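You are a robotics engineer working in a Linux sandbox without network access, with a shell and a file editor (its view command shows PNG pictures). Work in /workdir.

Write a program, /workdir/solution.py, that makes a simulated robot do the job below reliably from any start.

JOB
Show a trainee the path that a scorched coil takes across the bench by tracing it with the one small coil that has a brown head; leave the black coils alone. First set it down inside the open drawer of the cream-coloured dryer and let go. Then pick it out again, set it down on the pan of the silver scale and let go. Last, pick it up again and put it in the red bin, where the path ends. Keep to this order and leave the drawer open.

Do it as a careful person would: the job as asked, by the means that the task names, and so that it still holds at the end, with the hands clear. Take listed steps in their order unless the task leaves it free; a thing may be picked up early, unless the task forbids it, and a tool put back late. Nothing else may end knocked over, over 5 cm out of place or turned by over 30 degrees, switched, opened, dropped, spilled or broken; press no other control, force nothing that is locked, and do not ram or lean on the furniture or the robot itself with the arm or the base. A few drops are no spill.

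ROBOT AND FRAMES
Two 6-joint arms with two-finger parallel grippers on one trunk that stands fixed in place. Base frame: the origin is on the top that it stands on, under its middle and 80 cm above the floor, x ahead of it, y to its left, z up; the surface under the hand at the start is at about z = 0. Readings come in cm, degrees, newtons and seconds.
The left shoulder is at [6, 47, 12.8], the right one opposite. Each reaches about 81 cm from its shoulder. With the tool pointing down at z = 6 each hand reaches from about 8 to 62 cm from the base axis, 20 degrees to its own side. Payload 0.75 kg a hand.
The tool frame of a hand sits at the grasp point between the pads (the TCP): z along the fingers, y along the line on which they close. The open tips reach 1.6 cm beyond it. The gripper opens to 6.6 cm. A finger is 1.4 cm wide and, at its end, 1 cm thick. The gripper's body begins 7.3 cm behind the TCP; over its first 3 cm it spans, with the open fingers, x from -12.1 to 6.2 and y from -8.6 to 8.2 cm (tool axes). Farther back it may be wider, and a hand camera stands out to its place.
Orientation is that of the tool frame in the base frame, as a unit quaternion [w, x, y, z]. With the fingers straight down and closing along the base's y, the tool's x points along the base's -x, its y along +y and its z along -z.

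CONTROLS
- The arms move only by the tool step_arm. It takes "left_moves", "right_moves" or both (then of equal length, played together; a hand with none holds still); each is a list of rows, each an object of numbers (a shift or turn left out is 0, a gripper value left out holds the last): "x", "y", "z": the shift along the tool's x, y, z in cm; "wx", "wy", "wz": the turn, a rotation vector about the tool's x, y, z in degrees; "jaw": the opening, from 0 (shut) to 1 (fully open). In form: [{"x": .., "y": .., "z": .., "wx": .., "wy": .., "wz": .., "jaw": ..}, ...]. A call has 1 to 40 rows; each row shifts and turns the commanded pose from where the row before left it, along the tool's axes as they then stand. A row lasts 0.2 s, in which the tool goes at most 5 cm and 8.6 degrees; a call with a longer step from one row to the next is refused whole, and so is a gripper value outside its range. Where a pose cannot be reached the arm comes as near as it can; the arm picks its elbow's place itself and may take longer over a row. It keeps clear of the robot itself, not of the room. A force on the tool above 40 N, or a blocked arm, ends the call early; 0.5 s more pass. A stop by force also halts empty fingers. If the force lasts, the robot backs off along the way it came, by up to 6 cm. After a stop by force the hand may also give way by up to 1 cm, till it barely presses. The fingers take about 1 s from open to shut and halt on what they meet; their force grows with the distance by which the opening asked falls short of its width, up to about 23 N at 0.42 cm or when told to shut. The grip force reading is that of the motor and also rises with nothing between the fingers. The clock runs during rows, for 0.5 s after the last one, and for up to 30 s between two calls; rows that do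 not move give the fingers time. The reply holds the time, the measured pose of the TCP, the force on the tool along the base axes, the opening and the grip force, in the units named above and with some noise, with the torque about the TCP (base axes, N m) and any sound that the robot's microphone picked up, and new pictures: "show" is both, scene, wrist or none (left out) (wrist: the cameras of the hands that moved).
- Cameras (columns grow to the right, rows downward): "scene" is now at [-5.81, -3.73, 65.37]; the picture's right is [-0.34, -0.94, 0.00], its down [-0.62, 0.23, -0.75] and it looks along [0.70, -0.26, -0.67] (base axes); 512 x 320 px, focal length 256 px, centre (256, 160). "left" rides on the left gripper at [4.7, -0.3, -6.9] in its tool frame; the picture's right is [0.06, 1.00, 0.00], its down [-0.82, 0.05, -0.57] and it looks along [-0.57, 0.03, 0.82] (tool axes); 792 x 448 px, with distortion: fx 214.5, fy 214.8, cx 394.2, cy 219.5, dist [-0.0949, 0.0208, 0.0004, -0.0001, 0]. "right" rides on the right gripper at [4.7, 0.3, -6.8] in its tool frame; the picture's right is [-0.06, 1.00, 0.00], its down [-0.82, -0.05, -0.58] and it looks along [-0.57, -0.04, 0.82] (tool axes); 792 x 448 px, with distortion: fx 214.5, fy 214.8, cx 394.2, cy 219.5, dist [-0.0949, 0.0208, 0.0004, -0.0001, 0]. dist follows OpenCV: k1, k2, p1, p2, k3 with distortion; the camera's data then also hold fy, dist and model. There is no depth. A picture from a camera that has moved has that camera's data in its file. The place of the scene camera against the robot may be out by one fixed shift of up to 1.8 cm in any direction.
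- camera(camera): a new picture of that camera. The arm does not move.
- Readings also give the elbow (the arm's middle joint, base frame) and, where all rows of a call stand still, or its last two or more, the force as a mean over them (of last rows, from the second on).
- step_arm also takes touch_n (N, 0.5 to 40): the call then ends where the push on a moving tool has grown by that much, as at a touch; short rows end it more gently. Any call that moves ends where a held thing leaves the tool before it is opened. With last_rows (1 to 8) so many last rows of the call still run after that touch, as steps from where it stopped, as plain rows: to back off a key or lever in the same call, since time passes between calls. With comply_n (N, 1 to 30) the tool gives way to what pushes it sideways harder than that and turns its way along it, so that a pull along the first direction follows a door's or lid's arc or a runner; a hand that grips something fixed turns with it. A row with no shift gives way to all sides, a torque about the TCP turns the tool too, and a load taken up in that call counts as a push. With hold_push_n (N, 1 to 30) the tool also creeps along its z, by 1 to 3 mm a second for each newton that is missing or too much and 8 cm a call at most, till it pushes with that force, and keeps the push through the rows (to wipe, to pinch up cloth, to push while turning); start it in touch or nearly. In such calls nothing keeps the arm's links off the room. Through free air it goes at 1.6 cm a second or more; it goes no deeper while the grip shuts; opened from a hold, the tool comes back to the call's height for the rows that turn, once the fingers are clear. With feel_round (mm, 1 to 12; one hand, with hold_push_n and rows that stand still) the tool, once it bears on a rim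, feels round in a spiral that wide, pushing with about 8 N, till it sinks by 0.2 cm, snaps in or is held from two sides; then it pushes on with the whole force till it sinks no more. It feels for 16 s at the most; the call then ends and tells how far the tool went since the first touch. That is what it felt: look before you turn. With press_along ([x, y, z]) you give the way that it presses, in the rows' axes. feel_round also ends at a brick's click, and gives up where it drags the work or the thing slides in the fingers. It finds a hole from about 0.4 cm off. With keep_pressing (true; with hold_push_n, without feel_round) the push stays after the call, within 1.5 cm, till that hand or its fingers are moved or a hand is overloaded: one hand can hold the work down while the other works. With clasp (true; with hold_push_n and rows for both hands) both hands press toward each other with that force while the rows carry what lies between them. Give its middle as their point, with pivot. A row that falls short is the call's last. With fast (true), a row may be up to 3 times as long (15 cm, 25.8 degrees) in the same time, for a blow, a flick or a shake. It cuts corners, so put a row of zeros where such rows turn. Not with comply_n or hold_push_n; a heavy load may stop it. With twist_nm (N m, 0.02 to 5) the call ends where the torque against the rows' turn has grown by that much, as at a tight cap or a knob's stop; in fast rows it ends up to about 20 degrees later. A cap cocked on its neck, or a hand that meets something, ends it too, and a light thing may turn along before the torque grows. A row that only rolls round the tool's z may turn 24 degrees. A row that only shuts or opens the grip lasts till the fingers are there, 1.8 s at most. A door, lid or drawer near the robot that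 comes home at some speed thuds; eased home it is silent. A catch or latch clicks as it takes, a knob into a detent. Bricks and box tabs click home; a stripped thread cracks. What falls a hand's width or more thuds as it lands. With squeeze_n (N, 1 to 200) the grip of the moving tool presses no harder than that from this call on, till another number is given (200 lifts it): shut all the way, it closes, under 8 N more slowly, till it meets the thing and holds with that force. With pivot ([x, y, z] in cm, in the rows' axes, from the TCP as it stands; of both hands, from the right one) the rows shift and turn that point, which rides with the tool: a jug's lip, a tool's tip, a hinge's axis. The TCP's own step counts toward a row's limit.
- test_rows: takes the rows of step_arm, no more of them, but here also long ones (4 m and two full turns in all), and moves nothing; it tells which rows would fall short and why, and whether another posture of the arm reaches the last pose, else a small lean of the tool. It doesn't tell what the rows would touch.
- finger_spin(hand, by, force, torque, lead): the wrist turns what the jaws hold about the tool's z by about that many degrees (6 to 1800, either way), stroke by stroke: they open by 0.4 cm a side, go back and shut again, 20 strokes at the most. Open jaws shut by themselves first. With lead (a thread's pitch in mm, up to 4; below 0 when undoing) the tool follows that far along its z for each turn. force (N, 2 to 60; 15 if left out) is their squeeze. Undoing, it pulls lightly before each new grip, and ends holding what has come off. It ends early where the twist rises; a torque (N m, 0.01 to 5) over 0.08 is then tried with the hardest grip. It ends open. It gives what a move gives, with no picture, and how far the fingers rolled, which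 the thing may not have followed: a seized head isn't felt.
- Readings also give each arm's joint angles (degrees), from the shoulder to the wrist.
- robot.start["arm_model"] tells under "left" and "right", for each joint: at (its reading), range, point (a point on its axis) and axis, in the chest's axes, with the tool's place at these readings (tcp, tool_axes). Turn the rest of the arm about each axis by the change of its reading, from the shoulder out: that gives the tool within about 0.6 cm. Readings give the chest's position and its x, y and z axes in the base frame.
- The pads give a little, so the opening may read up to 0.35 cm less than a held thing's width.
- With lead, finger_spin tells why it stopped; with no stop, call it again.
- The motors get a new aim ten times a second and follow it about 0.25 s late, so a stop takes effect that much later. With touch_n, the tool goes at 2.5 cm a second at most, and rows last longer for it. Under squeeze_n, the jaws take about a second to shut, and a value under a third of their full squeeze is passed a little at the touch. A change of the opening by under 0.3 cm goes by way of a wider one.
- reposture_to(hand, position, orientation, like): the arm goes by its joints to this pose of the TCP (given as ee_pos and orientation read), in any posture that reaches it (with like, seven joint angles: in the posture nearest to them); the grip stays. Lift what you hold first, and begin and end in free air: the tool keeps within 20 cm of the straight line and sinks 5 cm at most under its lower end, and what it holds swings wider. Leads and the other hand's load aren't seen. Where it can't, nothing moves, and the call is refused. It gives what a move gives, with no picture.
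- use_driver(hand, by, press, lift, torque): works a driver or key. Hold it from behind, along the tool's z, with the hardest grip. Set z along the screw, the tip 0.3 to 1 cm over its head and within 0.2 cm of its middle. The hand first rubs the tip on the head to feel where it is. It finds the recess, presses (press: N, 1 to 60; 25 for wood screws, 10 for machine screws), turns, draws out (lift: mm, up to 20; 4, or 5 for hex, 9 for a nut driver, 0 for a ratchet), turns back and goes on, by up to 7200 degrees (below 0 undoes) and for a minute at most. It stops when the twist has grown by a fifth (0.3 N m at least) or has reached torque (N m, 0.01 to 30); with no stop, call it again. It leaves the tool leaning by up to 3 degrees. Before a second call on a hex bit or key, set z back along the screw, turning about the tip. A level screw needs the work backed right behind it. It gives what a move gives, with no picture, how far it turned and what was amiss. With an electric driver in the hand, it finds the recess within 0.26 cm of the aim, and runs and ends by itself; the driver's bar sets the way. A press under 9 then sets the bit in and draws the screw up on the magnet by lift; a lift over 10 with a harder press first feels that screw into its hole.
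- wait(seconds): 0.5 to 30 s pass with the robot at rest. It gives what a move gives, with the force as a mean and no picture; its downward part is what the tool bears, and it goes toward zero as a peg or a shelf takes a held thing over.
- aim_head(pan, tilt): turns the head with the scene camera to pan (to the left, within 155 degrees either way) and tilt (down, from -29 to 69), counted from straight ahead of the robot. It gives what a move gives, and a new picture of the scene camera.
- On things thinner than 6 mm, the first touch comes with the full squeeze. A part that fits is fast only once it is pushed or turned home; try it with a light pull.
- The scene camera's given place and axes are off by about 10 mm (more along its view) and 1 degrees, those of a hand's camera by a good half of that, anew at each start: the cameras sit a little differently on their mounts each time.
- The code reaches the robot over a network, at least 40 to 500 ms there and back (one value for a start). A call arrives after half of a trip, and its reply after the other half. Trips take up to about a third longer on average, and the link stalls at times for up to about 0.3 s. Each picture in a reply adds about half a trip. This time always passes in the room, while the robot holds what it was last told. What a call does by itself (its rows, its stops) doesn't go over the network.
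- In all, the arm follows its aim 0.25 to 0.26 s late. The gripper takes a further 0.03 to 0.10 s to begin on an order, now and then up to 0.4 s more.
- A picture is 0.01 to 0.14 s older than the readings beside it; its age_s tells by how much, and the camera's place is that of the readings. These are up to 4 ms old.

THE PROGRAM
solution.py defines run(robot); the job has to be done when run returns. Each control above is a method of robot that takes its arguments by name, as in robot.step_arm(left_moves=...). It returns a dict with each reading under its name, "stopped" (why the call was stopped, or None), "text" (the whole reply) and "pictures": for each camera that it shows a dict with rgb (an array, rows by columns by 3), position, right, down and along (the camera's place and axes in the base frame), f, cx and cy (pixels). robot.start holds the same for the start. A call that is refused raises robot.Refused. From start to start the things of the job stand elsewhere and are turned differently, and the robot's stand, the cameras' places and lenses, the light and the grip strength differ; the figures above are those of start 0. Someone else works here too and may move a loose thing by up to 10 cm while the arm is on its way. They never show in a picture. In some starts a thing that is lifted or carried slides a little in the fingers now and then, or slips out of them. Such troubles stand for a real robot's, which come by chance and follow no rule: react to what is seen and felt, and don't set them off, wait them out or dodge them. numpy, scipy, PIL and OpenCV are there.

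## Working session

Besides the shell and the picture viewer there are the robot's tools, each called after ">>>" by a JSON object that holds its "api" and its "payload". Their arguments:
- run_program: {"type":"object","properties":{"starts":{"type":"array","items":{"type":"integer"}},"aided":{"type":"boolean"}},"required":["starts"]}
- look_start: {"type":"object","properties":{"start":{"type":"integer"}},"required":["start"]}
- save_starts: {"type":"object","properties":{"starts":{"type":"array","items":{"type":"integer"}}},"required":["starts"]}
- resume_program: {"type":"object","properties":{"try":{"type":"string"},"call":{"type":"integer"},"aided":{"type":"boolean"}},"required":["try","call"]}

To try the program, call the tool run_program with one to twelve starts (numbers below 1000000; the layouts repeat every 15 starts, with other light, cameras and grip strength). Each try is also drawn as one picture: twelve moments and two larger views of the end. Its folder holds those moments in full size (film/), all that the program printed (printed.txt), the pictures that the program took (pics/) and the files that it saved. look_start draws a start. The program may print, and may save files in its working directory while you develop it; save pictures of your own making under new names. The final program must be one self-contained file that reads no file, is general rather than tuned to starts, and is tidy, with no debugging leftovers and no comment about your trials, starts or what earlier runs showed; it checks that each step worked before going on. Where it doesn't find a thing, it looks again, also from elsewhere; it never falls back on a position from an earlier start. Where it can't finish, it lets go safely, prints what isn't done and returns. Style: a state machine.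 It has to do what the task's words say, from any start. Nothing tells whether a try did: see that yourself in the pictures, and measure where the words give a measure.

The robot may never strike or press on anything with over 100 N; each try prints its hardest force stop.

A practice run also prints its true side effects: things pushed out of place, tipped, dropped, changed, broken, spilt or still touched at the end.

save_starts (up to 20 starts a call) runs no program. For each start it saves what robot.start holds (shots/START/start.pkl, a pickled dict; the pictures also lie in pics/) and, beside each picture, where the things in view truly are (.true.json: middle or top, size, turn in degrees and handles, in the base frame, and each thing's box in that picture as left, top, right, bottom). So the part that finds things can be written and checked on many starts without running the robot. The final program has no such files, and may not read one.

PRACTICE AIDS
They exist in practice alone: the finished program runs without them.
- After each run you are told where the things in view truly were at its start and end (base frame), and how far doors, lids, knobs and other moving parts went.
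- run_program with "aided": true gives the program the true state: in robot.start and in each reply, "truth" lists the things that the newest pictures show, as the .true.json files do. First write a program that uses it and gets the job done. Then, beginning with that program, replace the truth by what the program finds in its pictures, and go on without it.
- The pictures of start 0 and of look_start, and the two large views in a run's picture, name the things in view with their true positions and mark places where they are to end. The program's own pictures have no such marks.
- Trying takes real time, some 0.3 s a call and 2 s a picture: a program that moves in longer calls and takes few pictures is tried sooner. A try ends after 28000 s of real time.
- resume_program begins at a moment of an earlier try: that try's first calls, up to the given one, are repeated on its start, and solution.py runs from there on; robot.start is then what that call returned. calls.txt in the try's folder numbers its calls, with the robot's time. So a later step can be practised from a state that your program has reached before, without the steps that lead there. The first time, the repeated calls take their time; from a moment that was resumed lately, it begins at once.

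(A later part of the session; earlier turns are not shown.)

```bash
cd /workdir && cat t22.py t23.py; cat dev/vis.py dev/util.py dev/data.py; sed -n 1,200p runs/009_start1/trace.txt | cut -c1-220
```

```text
import sys;sys.path.insert(0,'dev')
from ev import *
from dims import tp
from data import surveys
SV={k%15:v[0]['truth'] for k,v in surveys().items()}
res={}
for s in map(int,sys.argv[1:]):
    L=load(f'009_start{s}');T=SV[s];seen=set();last=None
    P=[tp(T,'dryer drawer tray',90),tp(T,'parts scale pan',90),tp(T,'reject bin')]
    W=np.vstack([set_at(k.outline,p) for k,p in zip(STATIONS,P)])
    for i,e in enumerate(L['events']):
        t=e['reply']['time']
        if t in seen: continue
        seen.add(t);tl=e['tilt'];e['tilt']=np.eye(3);arm,cam,v,B,rgb=setup(e);o=arm.tool.origin
        w=set_at(W,Pose(-o,np.eye(3)));st=stance_of(arm.tool,SIDE)
        starts=[Pose(o,np.eye(3))]*2+([Pose(o,turn(Z,st[0])@last@turn(Z,-st[0]))]*2 if last is not None else [])
        p,m=max((fit(v,w,q,(1,1,1,2.5,2.5,2.5),(15,7,3,1.5,0),8,sway=0) for q in starts),key=lambda f:f[1])
        F=turn(Z,st[0]);last=F.T@p.axes@F;err=rotation_vector(last.T)
        res[s,t]=(p.origin,p.axes,v.support(w,p))
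        print(s,i,e['what'][:4],st.round().astype(int),f'sup {v.support(w,p):.2f} err(plane)',err,'shift',F.T@(o-p.origin),'believed',F.T@rotation_vector(tl))
pickle.dump(res,open(f'/tmp/truecam{sys.argv[1]}.pkl','wb'))
import sys;sys.path.insert(0,'dev')
from ev import *
REF={}
for f in(4,9,1,10): REF.update(pickle.load(open(f'/tmp/truecam{f}.pkl','rb')))
def est(v,k,p0,sway,n,rounds):
    p=p0
    for i in range(n): p,m=fit(v,k.outline,p,(0.8,0.8,0.7,.1,.1,3),(7.5,3,1.5,0) if i==0 else (3,1.5,0),rounds,sway=sway)
    return p,m
rows=[]
for s in map(int,sys.argv[1:]):
    L=load(f'009_start{s}');Es=[e for e in L['events'] if e['what'] in('locate','refit')][1:10]
    good=[]
    for e in L['events']:
        o,R_,sup=REF.get((s,e['reply']['time']),(0,0,0))
        if sup>.46:
            e2=dict(e,tilt=np.eye(3));a=setup(e2)[0];st=stance_of(a.tool,SIDE);F=turn(Z,st[0])
            if abs(st[3])<35: good.append(F.T@rotation_vector(R_.T))
    ref=np.median(good,0);print(s,'ref',ref)
    for e in Es:
        tl=e['tilt'];e['tilt']=np.eye(3);arm,cam,v,B,rgb=setup(e);k=KINDS[e['station']];o=arm.tool.origin;F=turn(Z,stance_of(arm.tool,SIDE)[0])
        p=Pose(*e['fit'][:2]);p=Pose(o+tl.T@(p.origin-o),tl.T@p.axes);out=[]
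        for q in[p]+[est(v,k,p,*a)[0] for a in((6,1,9),(6,3,9))]:
            out.append((F.T@swing(q.axes[:,2],Z)-ref)[:2])
        rows.append((k.name[:3]+e['what'][:1]+str(int(arm.opening>2)),out))
for key in sorted({r[0] for r in rows}):
    a=np.array([r[1] for r in rows if r[0]==key]);print(key,len(a),'mean',a.mean(0).ravel(),'rms',np.sqrt((a**2).mean(0)).ravel())
from util import *
def draw(view,rgb,outline,pose,k=1,im=None,col=(0,255,255)):
    if im is None: im=cv2.resize(np.ascontiguousarray(rgb[:,:,::-1]),None,fx=k,fy=k,interpolation=cv2.INTER_CUBIC)
    eye=pose.local(view.camera.origin)
    m,r,f,b=outline[:,:12].reshape(-1,4,3).swapaxes(0,1)
    v=(((eye-m)*f).sum(1)>0)!=(((eye-m)*b).sum(1)>0)
    a=(view.project(pose.place(m-r*.3))+.5)*k-.5;e=(view.project(pose.place(m+r*.3))+.5)*k-.5
    for p,q in zip(a[v],e[v]):
        if np.abs(p).max()<1e4: cv2.line(im,tuple(np.int32(p*16)),tuple(np.int32(q*16)),col,1,cv2.LINE_AA,4)
    return im
def crop(view,im,point,r,k,size=None):
    c=(view.project(point)+.5)*k
    o=cv2.getRectSubPix(im,(int(2*r*k),int(2*r*k)),(float(c[0]),float(c[1])))
    return o if size is None else cv2.resize(o,(size,size),interpolation=cv2.INTER_AREA)
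def label(im,t):
    cv2.putText(im,t,(3,13),0,0.42,(0,0,0),3);cv2.putText(im,t,(3,13),0,0.42,(0,255,255),1);return im
import numpy as np,cv2,pickle,json,glob
from scipy.spatial.transform import Rotation as Rot
np.set_printoptions(precision=2,suppress=True,linewidth=170)
def quatR(q): return Rot.from_quat([q[1],q[2],q[3],q[0]]).as_matrix()
def proj(p,P):
    R=np.array([p['right'],p['down'],p['along']]);c=(np.asarray(P,float)-p['position'])@R.T
    x=c[...,:2]/np.maximum(c[...,2:],1e-3)
    if 'dist' in p:
        k1,k2,p1,p2,k3=p['dist'];r2=(x**2).sum(-1,keepdims=True);x=x*(1+k1*r2+k2*r2*r2)
    return x*[p['f'],p.get('fy',p['f'])]+[p['cx'],p['cy']]
def ray(p,uv):
    K=np.array([[p['f'],0,p['cx']],[0,p.get('fy',p['f']),p['cy']],[0,0,1]])
    x=cv2.undistortPointsIter(np.array(uv,float).reshape(-1,1,2),K,np.array(p.get('dist',np.zeros(5)),float),None,None,(3,50,1e-9))[:,0]
    return np.c_[x,np.ones(len(x))]@np.array([p['right'],p['down'],p['along']])
def tri(obs):
    A=np.zeros((3,3));b=np.zeros(3);rs=[]
    for p,uv in obs:
        d=ray(p,uv)[0];d/=np.linalg.norm(d);M=np.eye(3)-np.outer(d,d);A+=M;b+=M@p['position'];rs.append((M,p['position']))
    X=np.linalg.solve(A,b);return X,[round(float(np.linalg.norm(M@(X-o))),2) for M,o in rs]
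def topview(p,z,x0,x1,y0,y1,k=14,grid=5):
    xs=x1-np.arange(int((x1-x0)*k))/k;ys=y1-np.arange(int((y1-y0)*k))/k
    P=np.stack(np.broadcast_arrays(xs[:,None],ys[None,:],z),-1);uv=proj(p,P).astype(np.float32)
    im=cv2.remap(np.ascontiguousarray(p['rgb'][:,:,::-1]),uv[...,0],uv[...,1],cv2.INTER_CUBIC)
    for x in range(int(np.ceil(x0/grid))*grid,int(x1)+1,grid):
        for y in range(int(np.ceil(y0/grid))*grid,int(y1)+1,grid): cv2.circle(im,(int((y1-y)*k),int((x1-x)*k)),1,(0,255,255),-1)
        cv2.putText(im,str(x),(0,int((x1-x)*k)),0,0.35,(0,255,255))
    for y in range(int(np.ceil(y0/grid))*grid,int(y1)+1,grid): cv2.putText(im,str(y),(int((y1-y)*k)-8,10),0,0.35,(0,255,255))
    return im
def tile(ims,n,name):
    h=max(i.shape[0] for i in ims);w=max(i.shape[1] for i in ims)
    ims=[cv2.copyMakeBorder(i,0,h-i.shape[0],0,w-i.shape[1],0) for i in ims]
    while len(ims)%n: ims.append(ims[0]*0)
    cv2.imwrite(f'/workdir/pics/{name}.png',np.vstack([np.hstack(ims[i:i+n]) for i in range(0,len(ims),n)]))
import sys;sys.path.insert(0,'/workdir/dev')
from util import *
def surveys():
    out={}
    for s in[15,16,17,19,21,23,25,27,28]:
        L=pickle.load(open(f'/workdir/runs/007_start{s}/log.pkl','rb'));out[s]=(L[0],[r['pictures']['scene'] for r in L[1:]])
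    for s in[3,5,7,9,11]:
        L=pickle.load(open(f'/workdir/runs/006_start{s}/log.pkl','rb'));out[s]=(L[0],[r['pictures']['scene'] for r in L[2:4]])
    return out
== clear_view leg 0 t 0.0 stance [ 15.   27.8  28.7 -15.   -0.1   0.4] op 6.59 TRUE [1.7, -31.0, 3.4] 66.0 0
      step n=13 t 3.8 at [ 40.8 -47.   42.6] err [-0.23, -0.05, 0.59] rot [ 0.3 -0.5  0.1] F [1.3, 1.6, 7.8] op 6.59  
== survey leg 0 t 3.8 stance [ -0.1  34.8  42.6   0.1   0.4 -45.5] op 6.59 TRUE [1.7, -31.0, 3.4] 66.0 0
  search dryer's drawer 0.61 [ 32.7 -50.9   0.7] yaw -1 tilt 1
  search dryer's drawer 0.51 [ 33.5 -51.4   0.3] yaw -0 tilt 1
  search scale 0.49 [ 31.9 -27.4   0. ] yaw -1 tilt 0
  search scale 0.47 [ 31.9 -27.7   0.2] yaw 1 tilt 1
  search red bin 0.78 [21.2 -9.1 -0.1] yaw 58 tilt 0
  search red bin 0.77 [21.6 -9.7  0.1] yaw -123 tilt 0
  search green bin 0.78 [45.5 -1.9 -0.1] yaw -91 tilt 0
  search green bin 0.77 [46.2 -2.5 -0.4] yaw 90 tilt 1
  search press 0.62 [28.1 16.5 -0.1] yaw -1 tilt 1
  search press 0.59 [28.5 15.9  0.1] yaw -1 tilt 1
  search_coil ['0.64', '0.40'] [  0.4 -30.7   5.3] yaw 65 tilt 1 [ -0.4 -32.4   3.2] 
  search_coil []   
== find_coil leg 0 t 3.8 stance [ -0.1  34.8  42.6   0.1   0.4 -45.5] op 6.59 TRUE [1.7, -31.0, 3.4] 66.0 0
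  hold 0.6 3.8000000000000003 cost 0.9 [108.5  17.2   6.3  46.4   7.2  -6.9] -> 0.1 [-12.1  26.6  10.   -3.7  -1.4 -10.2]
  vantage [ 98.9  12.6  17.   56.   20.7 -14. ]
      step n=31 t 30.5 at [  4.3 -34.4  16.9] err [0.27, 0.12, -0.07] rot [ 0.1 -1.1 -0.5] F [4.5, 8.2, 5.0] op 6.59  
      step n=1 t 31.4 at [  4.3 -34.5  16.9] err [0.25, 0.03, -0.08] rot [ 0.1 -1.  -0.3] F [3.4, 9.3, 4.1] op 6.59  
  search_coil ['0.69'] [  2.5 -30.9   5. ] yaw 66 tilt 4 [  1.7 -32.8   3.2] TRUE [1.7, -31.0, 3.4] 66.0 0
  refit dryer's drawer False 0.30 sup 0.00 [ 32.7 -50.9   0.7] yaw -1 tilt 1 was [ 32.7 -50.9   0.7] yaw -1 tilt 1 tilt [0. 0. 0.]
== check leg 0 t 31.4 stance [ 97.8  12.6  16.9  56.9  20.  -13.6] op 6.59 TRUE [1.7, -31.0, 3.4] 66.0 0
== approach leg 0 t 31.4 stance [ 97.8  12.6  16.9  56.9  20.  -13.6] op 6.59 TRUE [1.7, -31.0, 3.4] 66.0 0
  hold 0.6 3.8000000000000003 cost 1.3 [101.7  16.4   6.3  54.6   8.2  -5.8] -> 0.1 [-12.1  26.6  10.   -3.7  -1.4 -10.2]
      step n=2 t 37.0 at [  4.2 -34.6  16.8] err [0.19, -0.07, -0.15] rot [-0.1 -1.  -0. ] F [2.3, 1.1, 1.1] op 3.78  
      step n=4 t 38.7 at [  4.  -31.4  12.6] err [0.14, -0.42, -0.34] rot [-0.4 -0.7  0.1] F [1.7, -9.8, -3.3] op 3.78  
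      step n=1 t 39.6 at [  4.  -31.3  12.6] err [0.16, -0.34, -0.32] rot [-0.4 -0.8  0.2] F [0.7, -9.6, -3.3] op 3.78  
  search_coil ['0.69', '0.69'] [  3.1 -30.4   5.3] yaw 64 tilt 3 [  2.3 -32.2   3.3] TRUE [1.7, -31.0, 3.4] 66.0 0
      step n=2 t 42.9 at [  4.  -30.2  11.7] err [0.27, 0.06, 0.16] rot [ 0.2 -0.7  0.2] F [2.8, -0.8, 7.7] op 3.78  
      step n=1 t 43.8 at [  4.  -30.6  11.1] err [0.4, 0.08, 0.04] rot [ 0.2 -0.6  0.2] F [1.7, 3.3, 6.3] op 3.78  
      step n=1 t 44.6 at [  4.  -30.6  11.1] err [0.39, 0.06, 0.01] rot [ 0.1 -0.6  0.2] F [3.0, 3.4, 6.5] op 3.78  
  search_coil ['0.68'] [  3.1 -30.2   5.3] yaw 64 tilt 2 [  2.3 -32.1   3.4] TRUE [1.7, -31.0, 3.4] 66.0 0
      step n=3 t 48.4 at [  3.4 -30.3   7.8] err [0.33, 0.09, 0.01] rot [ 0.3 -1.   0.4] F [1.5, -0.4, 8.2] op 3.78  
      step n=1 t 49.3 at [  3.4 -30.3   7.8] err [0.32, 0.08, -0.03] rot [ 0.3 -1.   0.4] F [2.3, 0.2, 8.3] op 3.78  
  search_coil ['0.66'] [  3.2 -29.9   5.4] yaw 66 tilt 2 [  2.4 -31.8   3.5] TRUE [1.7, -31.0, 3.4] 66.0 0
      step n=2 t 52.3 at [  3.2 -29.9   6.4] err [0.23, 0.14, -0.01] rot [ 0.  -0.9 -0. ] F [-2.2, 1.1, 8.6] op 3.78  
== grasp leg 0 t 52.3 stance [99.2 17.3  6.4 56.7  8.4 -2.8] op 3.78 TRUE [1.7, -31.0, 3.4] 66.0 0
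      step n=1 t 53.2 at [  3.2 -29.9   6.4] err [0.23, 0.13, -0.04] rot [ 0.  -0.9 -0. ] F [-2.5, 0.0, 8.0] op 3.78  
  search_coil ['0.68', '0.46'] [  3.3 -30.    5.7] yaw 66 tilt 2 [  2.5 -31.8   3.8] TRUE [1.7, -31.0, 3.4] 66.0 0
      step n=2 t 58.2 at [  3.2 -29.9   6.3] err [0.25, 0.11, -0.12] rot [ 0.  -0.9 -0. ] F [0.9, 0.4, 5.1] op 0.55  
      step n=4 t 59.7 at [  3.2 -30.2  10.8] err [0.19, -0.14, -0.65] rot [-1.5 -0.8 -0. ] F [2.6, 2.8, -11.5] op 0.55  
== carry leg 0 t 59.7 stance [99.5 17.1 10.8 56.3  8.7 -1.4] op 0.55 TRUE [1.5, -31.3, 7.9] 66.0 2
  vantage [ -3.3  22.7  20.1 -27.5 -11.8 -21.2]
      step n=40 t 68.7 at [ 25.9 -38.7  20.1] err [-2.79, 9.59, -0.03] rot [-2.9  8.  44.8] F [6.4, 5.6, 7.1] op 0.55  
      step n=18 t 73.1 at [ 28.8 -48.   20.1] err [0.04, 0.25, 0.05] rot [0.6 0.  0.3] F [0.0, 2.3, 4.5] op 0.55  
      step n=1 t 74.0 at [ 28.8 -48.1  20.1] err [0.04, 0.24, 0.04] rot [0.6 0.  0.3] F [0.5, 1.5, 3.1] op 0.55  
  held 0.39 [ 0.2 -0.   0.7] was [0.2 0.  0.7] turn [-0.4 -1.2 -0.2] now [ 28.9 -48.1  19.4] yaw -121 tilt 15 TRUE [30.1, -46.0, 17.5] -118.0 15
  locate dryer's drawer True 0.44 sup 0.56 [ 35.  -50.3   0. ] yaw -1 tilt 2 was [ 32.7 -50.9   0.7] yaw -1 tilt 1 tilt [ 0.3 -1.6  0. ]
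== set_down leg 0 t 74.0 stance [ -2.7  22.8  20.1 -28.2 -11.  -22.7] op 0.55 TRUE [30.1, -46.0, 17.5] -118.0 15
      step n=5 t 78.9 at [ 34.1 -51.8  15.2] err [-0.48, 0.06, -0.05] rot [ 0.4 -0.1  0.1] F [-11.1, 2.8, -4.4] op 0.55  
      step n=1 t 79.9 at [ 34.1 -51.8  15.2] err [-0.44, 0.04, -0.05] rot [ 0.4 -0.1  0.1] F [-10.6, 2.7, -4.3] op 0.55  
  held 0.41 [-0.  -0.   1.3] was [0.2 0.  0.7] turn [-0.7 -0.7 -0.4] now [ 34.1 -51.8  14.5] yaw -121 tilt 0 TRUE [34.9, -49.9, 12.4] -120.0 2
  refit dryer's drawer True 0.38 sup 0.50 [ 35.2 -49.5   0. ] yaw -1 tilt 1 was [ 35.5 -50.2   0.2] yaw -1 tilt 0 tilt [ 0.3 -1.6  0. ]
      step n=2 t 82.2 at [ 34.8 -51.3  13.2] err [-0.04, -0.07, 0.52] rot [ 0.2 -0.9 -0.1] F [2.2, -1.3, 6.5] op 0.55  
      step n=1 t 83.1 at [ 34.4 -51.2  12.6] err [-0.0, -0.06, 0.49] rot [ 0.4 -0.9 -0.4] F [0.4, -2.5, 7.4] op 0.55  
      step n=2 t 84.2 at [ 34.4 -51.1  10.6] err [0.01, 0.07, 0.44] rot [ 0.2 -0.6  0.1] F [0.8, -1.9, 7.7] op 0.55  
      step n=1 t 85.1 at [ 34.4 -51.   10.2] err [0.05, 0.13, 0.36] rot [ 0.3 -0.6  0.1] F [1.0, 0.2, 6.8] op 0.55  
      step n=1 t 86.0 at [ 34.5 -51.    9.9] err [0.12, 0.13, 0.42] rot [ 0.2 -0.6  0.1] F [1.1, -1.3, 7.2] op 0.55  
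      step n=1 t 86.9 at [ 34.5 -51.    9.7] err [0.1, 0.13, 0.47] rot [ 0.2 -0.6  0.1] F [2.2, -1.7, 7.8] op 0.55  
      step n=1 t 87.8 at [ 34.6 -51.    9.4] err [0.25, 0.11, 0.46] rot [ 0.2 -0.7  0.1] F [1.9, -0.9, 7.1] op 0.55  
      step n=1 t 88.7 at [ 34.6 -51.1   9.2] err [0.23, 0.1, 0.55] rot [ 0.3 -0.8  0. ] F [2.4, -0.2, 11.5] op 0.55  
      step n=1 t 89.6 at [ 34.8 -51.1   9.2] err [0.42, 0.08, 0.83] rot [ 0.2 -1.4  0.2] F [1.4, -0.2, 15.5] op 0.55  
      step n=2 t 90.9 at [ 34.5 -51.1   8.7] err [0.18, 0.1, 0.38] rot [ 0.2 -0.8  0.1] F [0.3, -0.7, 6.4] op 3.16  
      step n=5 t 92.6 at [ 33.9 -50.9  14.5] err [-0.05, -0.07, -0.81] rot [ 0.3  1.2 -0.3] F [0.8, -1.3, -9.8] op 3.16  
== find_coil leg 0 t 92.6 stance [ -8.   28.1  14.5 -22.8  -3.6  -5.3] op 3.16 TRUE [35.8, -48.5, 6.4] -120.0 0
  hold 0.6 3.8000000000000003 cost 0.1 [ -7.8  28.7   9.3 -22.8  -7.7 -18.4] -> 0.0 [ -8.6  28.8   9.3  -7.2  -2.5 -19.1]
  vantage [ -0.1  26.5  20.3 -30.6 -12.  -17.6]
      step n=3 t 95.9 at [ 32.9 -47.1  20.1] err [0.33, -0.05, -0.18] rot [ 0.4  0.4 -0. ] F [11.6, 1.0, 2.4] op 3.16  
      step n=1 t 96.8 at [ 32.8 -47.   20.2] err [0.31, 0.0, -0.1] rot [ 0.3  0.2 -0. ] F [10.7, -0.2, 2.3] op 3.16  
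  search_coil ['0.64', '0.58', '0.31'] [ 35.2 -51.1   8.4] yaw -121 tilt 0 [ 36.2 -49.4   6.4] TRUE [35.8, -48.5, 6.4] -120.0 0
  refit dryer's drawer True 0.46 sup 0.56 [ 35.7 -50.   -0.1] yaw -2 tilt 1 was [ 35.2 -49.5   0. ] yaw -1 tilt 1 tilt [ 0.3 -1.6  0. ]
== check leg 0 t 96.8 stance [ -0.1  26.8  20.2 -30.6 -11.7 -17.4] op 3.16 TRUE [35.8, -48.5, 6.4] -120.0 0
== approach leg 1 t 96.8 stance [ -0.1  26.8  20.2 -30.6 -11.7 -17.4] op 3.16 TRUE [35.8, -48.5, 6.4] -120.0 0
  hold 0.6 3.8000000000000003 cost 0.1 [ -7.6  29.2   9.3 -22.9  -7.8 -18.4] -> 0.0 [ 33.7  31.9   8.1  -4.9  -1.8 -19.5]
      step n=2 t 102.7 at [ 32.7 -47.   20.1] err [0.22, -0.01, -0.13] rot [ 0.2  0.4 -0. ] F [-1.4, -0.7, -3.1] op 3.77  
      step n=2 t 104.0 at [ 32.7 -49.4  16.1] err [-0.06, 0.3, 0.21] rot [ 0.1 -0.4 -0. ] F [4.0, 1.2, 5.8] op 3.77  
      step n=1 t 104.9 at [ 32.6 -49.4  15.9] err [-0.13, 0.25, 0.03] rot [ 0.3 -0.3 -0. ] F [4.1, 2.2, 5.5] op 3.77  
  search_coil ['0.65', '0.57', '0.49'] [ 35.2 -50.8   8.2] yaw -121 tilt 1 [ 36.2 -49.1   6.1] TRUE [35.8, -48.5, 6.4] -120.0 0
      step n=2 t 108.3 at [ 33.6 -49.7  14.2] err [0.1, 0.22, 0.44] rot [ 0.3 -0.5  0.1] F [1.2, 0.9, 7.6] op 3.77  
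      step n=1 t 109.2 at [ 33.6 -49.7  14.1] err [0.1, 0.2, 0.39] rot [ 0.3 -0.5 -0. ] F [-0.2, 1.0, 6.4] op 3.77  
  search_coil ['0.67', '0.59', '0.49'] [ 35.  -50.6   8.5] yaw -122 tilt 1 [ 36.1 -49.    6.5] TRUE [35.8, -48.5, 6.4] -120.0 0
      step n=3 t 112.8 at [ 34.3 -50.1  10.7] err [0.12, 0.2, 0.26] rot [ 0.4 -0.5  0.2] F [0.5, 1.8, 7.1] op 3.77  
      step n=1 t 113.7 at [ 34.3 -50.1  10.7] err [0.11, 0.21, 0.21] rot [ 0.5 -0.4  0.2] F [1.3, 1.2, 7.1] op 3.77  
  search_coil ['0.65', '0.41', '0.38', '0.38'] [ 35.1 -50.6   8.5] yaw -121 tilt 1 [ 36.1 -49.    6.5] TRUE [35.8, -48.5, 6.4] -120.0 0
      step n=1 t 117.2 at [ 34.8 -50.4   9.5] err [0.13, 0.18, 0.27] rot [ 0.4 -0.6 -0.1] F [0.2, 1.7, 6.6] op 3.77  
== grasp leg 1 t 117.2 stance [ -6.8  29.    9.5 -24.6  -9.7 -18.8] op 3.77 TRUE [35.8, -48.5, 6.4] -120.0 0
      step n=1 t 118.0 at [ 34.8 -50.5   9.4] err [0.12, 0.14, 0.17] rot [ 0.3 -0.4 -0.2] F [-1.0, 1.5, 6.2] op 3.77  
  search_coil ['0.63', '0.45', '0.43'] [ 35.  -50.6   8.6] yaw -122 tilt 1 [ 36.1 -48.9   6.6] TRUE [35.8, -48.5, 6.4] -120.0 0
      step n=2 t 124.5 at [ 34.8 -50.5   9.2] err [0.14, 0.12, 0.02] rot [ 0.3 -0.4 -0.2] F [-3.8, -0.5, 0.9] op 0.55  
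      step n=4 t 126.0 at [ 34.5 -50.5  13.2] err [-0.13, 0.12, -1.04] rot [ 0.4  1.5 -0.2] F [1.6, 0.5, -9.3] op 0.55  
== carry leg 1 t 126.0 stance [ -7.   28.8  13.2 -24.2  -9.9 -16.8] op 0.55 TRUE [35.5, -48.6, 10.2] -120.0 2
  vantage [ 38.1  29.   18.6  -9.3  -3.3 -19.2]
      step n=17 t 130.4 at [ 28.9 -29.2  17.9] err [0.07, -0.14, -0.67] rot [-1.2  0.8 -0.3] F [2.7, -0.2, -8.1] op 0.55  
      step n=1 t 131.3 at [ 28.9 -29.2  17.9] err [0.07, -0.13, -0.64] rot [-1.2  0.8 -0.3] F [2.5, 0.8, -7.6] op 0.55  
  held 0.55 [ 0.1 -0.   0.9] was [0.1 0.  0.8] turn [-0.2 -1.6  0.3] now [ 29.  -29.2  17.1] yaw -62 tilt 1 TRUE [27.6, -26.8, 15.1] -60.0 2
  locate scale True 0.44 sup 0.51 [ 34.3 -26.5  -0.1] yaw -1 tilt 1 was [ 31.9 -27.4   0. ] yaw -1 tilt 0 tilt [ 1.7 -1.6 -0. ]
== set_down leg 1 t 131.3 stance [ 37.8  29.   17.9  -9.4  -2.7 -18.6] op 0.55 TRUE [27.6, -26.8, 15.1] -60.0 2
      step n=4 t 134.4 at [ 34.8 -28.   13.7] err [-0.31, -0.16, -0.29] rot [-0.5  0.2  0. ] F [-10.8, -7.2, -2.2] op 0.55  
      step n=1 t 135.3 at [ 34.9 -28.   13.7] err [-0.23, -0.15, -0.29] rot [-0.3  0.1 -0.1] F [-10.1, -5.2, -1.4] op 0.55  
  held 0.53 [ 0.1 -0.   0.9] was [ 0.1 -0.   0.9] turn [ 0.1 -0.  -0.5] now [ 35.1 -27.9  12.7] yaw -60 tilt 1 TRUE [33.7, -25.9, 10.8] -59.0 3
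  refit scale True 0.41 sup 0.56 [ 34.1 -25.8   0. ] yaw 1 tilt 1 was [ 34.3 -26.1  -0. ] yaw -1 tilt 0 tilt [ 1.7 -1.6 -0. ]
      step n=2 t 137.2 at [ 35.4 -27.5  12.2] err [0.03, 0.04, 0.33] rot [-0.2 -0.8 -0. ] F [0.6, 1.5, 7.1] op 0.55  
      step n=1 t 138.1 at [ 35.2 -27.6  11.6] err [0.12, 0.12, 0.4] rot [ 0.1 -0.8  0.2] F [1.6, 2.5, 4.6] op 0.55  
      step n=2 t 139.2 at [ 35.1 -27.7   9.5] err [0.13, 0.11, 0.34] rot [ 0.  -0.6  0.2] F [0.1, 1.6, 6.8] op 0.55  
      step n=1 t 140.1 at [ 35.2 -27.6   9.2] err [0.18, 0.15, 0.35] rot [-0.1 -0.5  0.2] F [0.6, 1.7, 6.5] op 0.55  
      step n=1 t 141.0 at [ 35.2 -27.6   8.9] err [0.22, 0.18, 0.35] rot [-0.1 -0.5  0.2] F [1.6, 0.9, 6.6] op 0.55  
      step n=1 t 141.9 at [ 35.2 -27.6   8.5] err [0.24, 0.15, 0.25] rot [ 0.  -0.6  0.2] F [0.8, 1.8, 7.5] op 0.55  
      step n=1 t 142.8 at [ 35.2 -27.7   8.3] err [0.2, 0.11, 0.34] rot [ 0.  -0.6  0.2] F [2.0, 1.7, 6.8] op 0.55  
      step n=1 t 143.7 at [ 35.2 -27.7   8. ] err [0.15, 0.09, 0.37] rot [ 0.  -0.6  0.2] F [1.4, 1.4, 7.6] op 0.55  
      step n=1 t 144.6 at [ 35.2 -27.7   8. ] err [0.21, 0.11, 0.62] rot [ 0.1 -0.8  0.2] F [2.5, 1.5, 13.0] op 0.55  
      step n=2 t 146.1 at [ 35.1 -27.7   7.7] err [0.12, 0.06, 0.34] rot [ 0.  -0.6  0.2] F [1.8, 2.2, 6.1] op 3.14  
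      step n=5 t 147.8 at [ 34.  -28.6  13. ] err [-0.06, -0.1, -1.15] rot [-1.1  1.1  0.1] F [0.0, 0.6, -9.3] op 3.14  
== find_coil leg 1 t 147.8 stance [ 33.4  33.5  13.   -3.    0.5 -15.5] op 3.14 TRUE [33.8, -25.6, 5.2] -59.0 0
  hold 0.6 3.8000000000000003 cost 0.0 [ 33.5  34.7   8.   -2.6  -1.4 -30. ] -> 0.0 [ 33.6  34.6   8.   -3.2  -0.4 -29.3]
  vantage [ 36.4  33.   19.4  -6.   -0.3 -15.5]
      step n=3 t 150.8 at [ 32.7 -27.4  18.3] err [0.16, -0.02, -1.12] rot [-1.   0.8 -0.1] F [1.0, -1.6, -8.6] op 3.14  
      step n=1 t 151.7 at [ 32.7 -27.4  18.4] err [0.14, -0.0, -1.02] rot [-1.1  0.8  0. ] F [1.7, -1.2, -8.8] op 3.14  
  search_coil ['0.71'] [ 35.7 -27.6   6.2] yaw -59 tilt 1 [ 34.7 -25.9   4.2] TRUE [33.8, -25.6, 5.2] -59.0 0
  refit scale True 0.41 sup 0.51 [ 34.1 -26.1   0. ] yaw 1 tilt 2 was [ 34.1 -25.8   0. ] yaw 1 tilt 1 tilt [ 1.7 -1.6 -0. ]
== check leg 1 t 151.7 stance [ 36.3  33.1  18.4  -5.8  -0.6 -14.3] op 3.14 TRUE [33.8, -25.6, 5.2] -59.0 0
== approach leg 2 t 151.7 stance [ 36.3  33.1  18.4  -5.8  -0.6 -14.3] op 3.14 TRUE [33.8, -25.6, 5.2] -59.0 0
  hold 0.6 3.8000000000000003 cost 0.0 [ 33.2  35.1   6.3  -2.2  -0.8 -20. ] -> 0.0 [ 65.3  40.7   6.5   7.2   2.7 -19.9]
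      step n=2 t 157.9 at [ 32.6 -27.4  18.6] err [0.11, 0.06, -0.79] rot [-0.9  0.7  0. ] F [3.1, 1.6, 2.6] op 3.79  
      step n=3 t 159.4 at [ 33.5 -28.8  13.3] err [0.1, 0.24, -0.41] rot [-0.8  0.8 -0.1] F [10.6, 8.6, 2.5] op 3.79  
      step n=1 t 160.3 at [ 33.5 -28.9  13.3] err [0.08, 0.17, -0.44] rot [-0.8  0.8 -0.1] F [9.7, 8.2, 2.3] op 3.79  
  search_coil ['0.72'] [ 35.1 -27.7   7.2] yaw -60 tilt 1 [ 34.2 -26.    5.2] TRUE [33.8, -25.6, 5.2] -59.0 0
      step n=1 t 163.4 at [ 33.5 -28.9  13.3] err [0.05, 0.13, -0.47] rot [-0.7  0.8 -0.2] F [5.9, 5.6, 0.8] op 3.79  
  search_coil ['0.73', '0.38'] [ 35.1 -27.7   7.2] yaw -60 tilt 1 [ 34.2 -26.    5.2] TRUE [33.8, -25.6, 5.2] -59.0 0
      step n=3 t 167.7 at [ 34.6 -28.3  10.4] err [0.27, -0.06, 0.45] rot [-0.  -0.4 -0.1] F [2.6, -0.2, 7.6] op 3.79  
      step n=1 t 168.6 at [ 34.3 -28.1   9.5] err [0.26, -0.05, 0.44] rot [ 0.3 -0.6 -0.1] F [2.1, 0.7, 7.7] op 3.79  
      step n=1 t 169.6 at [ 34.3 -28.1   9.4] err [0.23, -0.05, 0.39] rot [ 0.3 -0.6 -0.1] F [1.8, 0.8, 6.7] op 3.79  
  search_coil ['0.68', '0.42'] [ 35.1 -27.7   7.2] yaw -60 tilt 1 [ 34.1 -26.    5.2] TRUE [33.8, -25.6, 5.2] -59.0 0
      step n=2 t 173.3 at [ 34.6 -27.9   8. ] err [0.12, -0.1, 0.33] rot [-0.2 -0.2 -0.1] F [-0.8, -1.9, 5.1] op 3.79  
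== grasp leg 2 t 173.3 stance [ 33.7  34.4   8.   -4.   -1.9 -20.4] op 3.79 TRUE [33.8, -25.6, 5.2] -59.0 0
      step n=1 t 174.2 at [ 34.7 -27.9   8. ] err [0.13, -0.1, 0.29] rot [-0.2 -0.2 -0.1] F [-1.0, -2.4, 5.6] op 3.79  
  search_coil ['0.66', '0.42'] [ 35.1 -27.7   7.2] yaw -60 tilt 1 [ 34.1 -26.    5.2] TRUE [33.8, -25.6, 5.2] -59.0 0
      step n=2 t 179.4 at [ 34.7 -27.7   8. ] err [0.16, 0.09, 0.24] rot [ 0.1 -0.4  0.1] F [-4.9, -3.2, 1.0] op 0.58  
      step n=4 t 180.9 at [ 34.4 -28.   11.7] err [-0.1, -0.18, -1.02] rot [-1.1  1.2 -0.3] F [1.0, -0.5, -9.6] op 0.58  
== carry leg 2 t 180.9 stance [ 33.8  34.2  11.7  -4.3  -2.  -18.6] op 0.58 TRUE [33.4, -25.7, 8.9] -60.0 2
  vantage [ 67.6  37.5  17.1   4.9   1.8 -19. ]
      step n=13 t 184.7 at [ 20.5 -12.6  16.7] err [0.21, -0.28, -0.38] rot [-0.6 -0.5 -0.2] F [-4.4, -12.0, -5.2] op 0.59  
      step n=1 t 185.6 at [ 20.4 -12.5  16.7] err [0.18, -0.23, -0.35] rot [-0.6 -0.5 -0.2] F [-3.9, -11.7, -4.5] op 0.59  
  held 0.48 [-0.   0.1  1.1] was [-0.1 -0.   0.9] turn [-0.1 -2.1 -0.5] now [ 20.5 -12.2  15.6] yaw -17 tilt 2 TRUE [18.1, -11.0, 13.8] -17.0 2
  locate red bin True 0.65 sup 0.67 [23.6 -7.9 -0. ] yaw 58 tilt 1 was [21.2 -9.1 -0.1] yaw 58 tilt 0 tilt [ 0.4 -1.2 -0. ]
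== set_down leg 2 t 185.6 stance [ 67.3  37.4  16.7   5.2   1.1 -17.4] op 0.59 TRUE [18.1, -11.0, 13.8] -17.0 2
      step n=5 t 189.3 at [24.8 -9.9 12.5] err [-0.2, -0.34, -0.22] rot [-0.6 -0.1  0.1] F [-5.9, -11.4, -1.9] op 0.59  
      step n=1 t 190.2 at [24.9 -9.9 12.5] err [-0.13, -0.3, -0.2] rot [-0.7 -0.2  0.1] F [-5.8, -9.7, -1.0] op 0.59  
  held 0.43 [-0.3  0.1  1.1] was [-0.   0.1  1.1] turn [1.  4.3 0. ] now [25.  -9.6 11.4] yaw -32 tilt 1 TRUE [22.8, -8.1, 9.5] -31.0 3
  refit red bin True 0.72 sup 0.72 [23.5 -8.1 -0.2] yaw 58 tilt 1 was [23.5 -8.3 -0.1] yaw 58 tilt 0 tilt [ 0.4 -1.2 -0. ]
      step n=2 t 192.1 at [25.3 -8.9 10.5] err [0.12, 0.12, 0.15] rot [-0.1 -0.8  0.4] F [0.5, 2.1, 6.3] op 0.59  
      step n=1 t 193.0 at [25.1 -9.3 10.1] err [0.19, 0.21, 0.09] rot [-0.  -0.7  0.3] F [1.1, 3.5, 3.5] op 0.59  
      step n=2 t 194.1 at [25.1 -9.3  8.2] err [0.24, 0.23, 0.22] rot [ 0.  -0.6  0.4] F [0.8, 2.7, 6.9] op 0.59  
      step n=1 t 195.0 at [25.  -9.4  8. ] err [0.19, 0.15, 0.27] rot [ 0.  -0.6  0.4] F [0.4, 2.9, 7.4] op 0.59  
      step n=1 t 195.9 at [25.1 -9.5  7.7] err [0.27, 0.09, 0.31] rot [ 0.  -0.6  0.3] F [-0.5, 3.3, 7.2] op 0.59  
      step n=1 t 196.8 at [25.1 -9.5  7.4] err [0.29, 0.09, 0.23] rot [ 0.  -0.6  0.3] F [1.2, 2.8, 6.4] op 0.59  
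      step n=1 t 197.7 at [25.1 -9.5  7.1] err [0.31, 0.09, 0.23] rot [ 0.  -0.6  0.3] F [0.6, 2.7, 6.4] op 0.59  
      step n=1 t 198.8 at [25.1 -9.5  6.8] err [0.27, 0.09, 0.28] rot [ 0.  -0.6  0.2] F [0.9, 3.1, 6.2] op 0.59  
      step n=1 t 199.7 at [25.1 -9.5  6.7] err [0.29, 0.1, 0.48] rot [ 0.3 -0.7  0.4] F [1.2, 3.5, 11.6] op 0.59  
      step n=2 t 201.2 at [25.1 -9.5  6.5] err [0.27, 0.04, 0.25] rot [ 0.  -0.5 -0.1] F [1.4, 2.1, 6.4] op 3.17  
      step n=5 t 202.9 at [ 24.3 -10.9  11.4] err [0.08, -0.4, -1.64] rot [-2.   0.5 -0.2] F [-0.5, -0.3, -9.3] op 3.17  
== find_coil leg 2 t 202.9 stance [ 63.1  40.5  11.4  -6.7  -1.8 -13.9] op 3.17 TRUE [23.0, -7.8, 3.8] -32.0 0
  hold 0.6 3.8000000000000003 cost 0.0 [ 63.1  42.    6.6  -5.6  -2.9 -29.9] -> 0.0 [ 63.3  42.    6.4  -5.7  -3.1 -29.1]
  vantage [ 66.2  40.8  18.   -9.7  -2.5 -13.8]
      step n=3 t 206.4 at [22.5 -9.8 16.5] err [0.04, -0.12, -1.57] rot [-2.2  0.1 -0.1] F [1.4, 0.1, -9.1] op 3.17  
      step n=1 t 207.3 at [22.5 -9.8 16.6] err [0.03, -0.09, -1.48] rot [-2.2  0.1 -0.1] F [1.7, 0.0, -9.1] op 3.17  
  search_coil ['0.65'] [25.7 -9.5  5.1] yaw -33 tilt 0 [24.1 -8.5  3.1] TRUE [23.0, -7.8, 3.8] -32.0 0
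  refit red bin True 0.73 sup 0.72 [23.7 -8.3 -0.1] yaw 56 tilt 2 was [23.5 -8.1 -0.2] yaw 58 tilt 1 tilt [ 0.4 -1.2 -0. ]
== check leg 2 t 207.3 stance [ 66.1  40.7  16.6  -9.6  -3.2 -11.7] op 3.17 TRUE [23.0, -7.8, 3.8] -32.0 0
== finish leg 3 t 207.3 stance [ 66.1  40.7  16.6  -9.6  -3.2 -11.7] op 3.17 TRUE [23.0, -7.8, 3.8] -32.0 0
      step n=6 t 211.8 at [22.7 -9.5 24.5] err [0.25, 0.19, -1.58] rot [-2.2  0.  -0.4] F [0.1, -0.3, -9.3] op 3.17  
```

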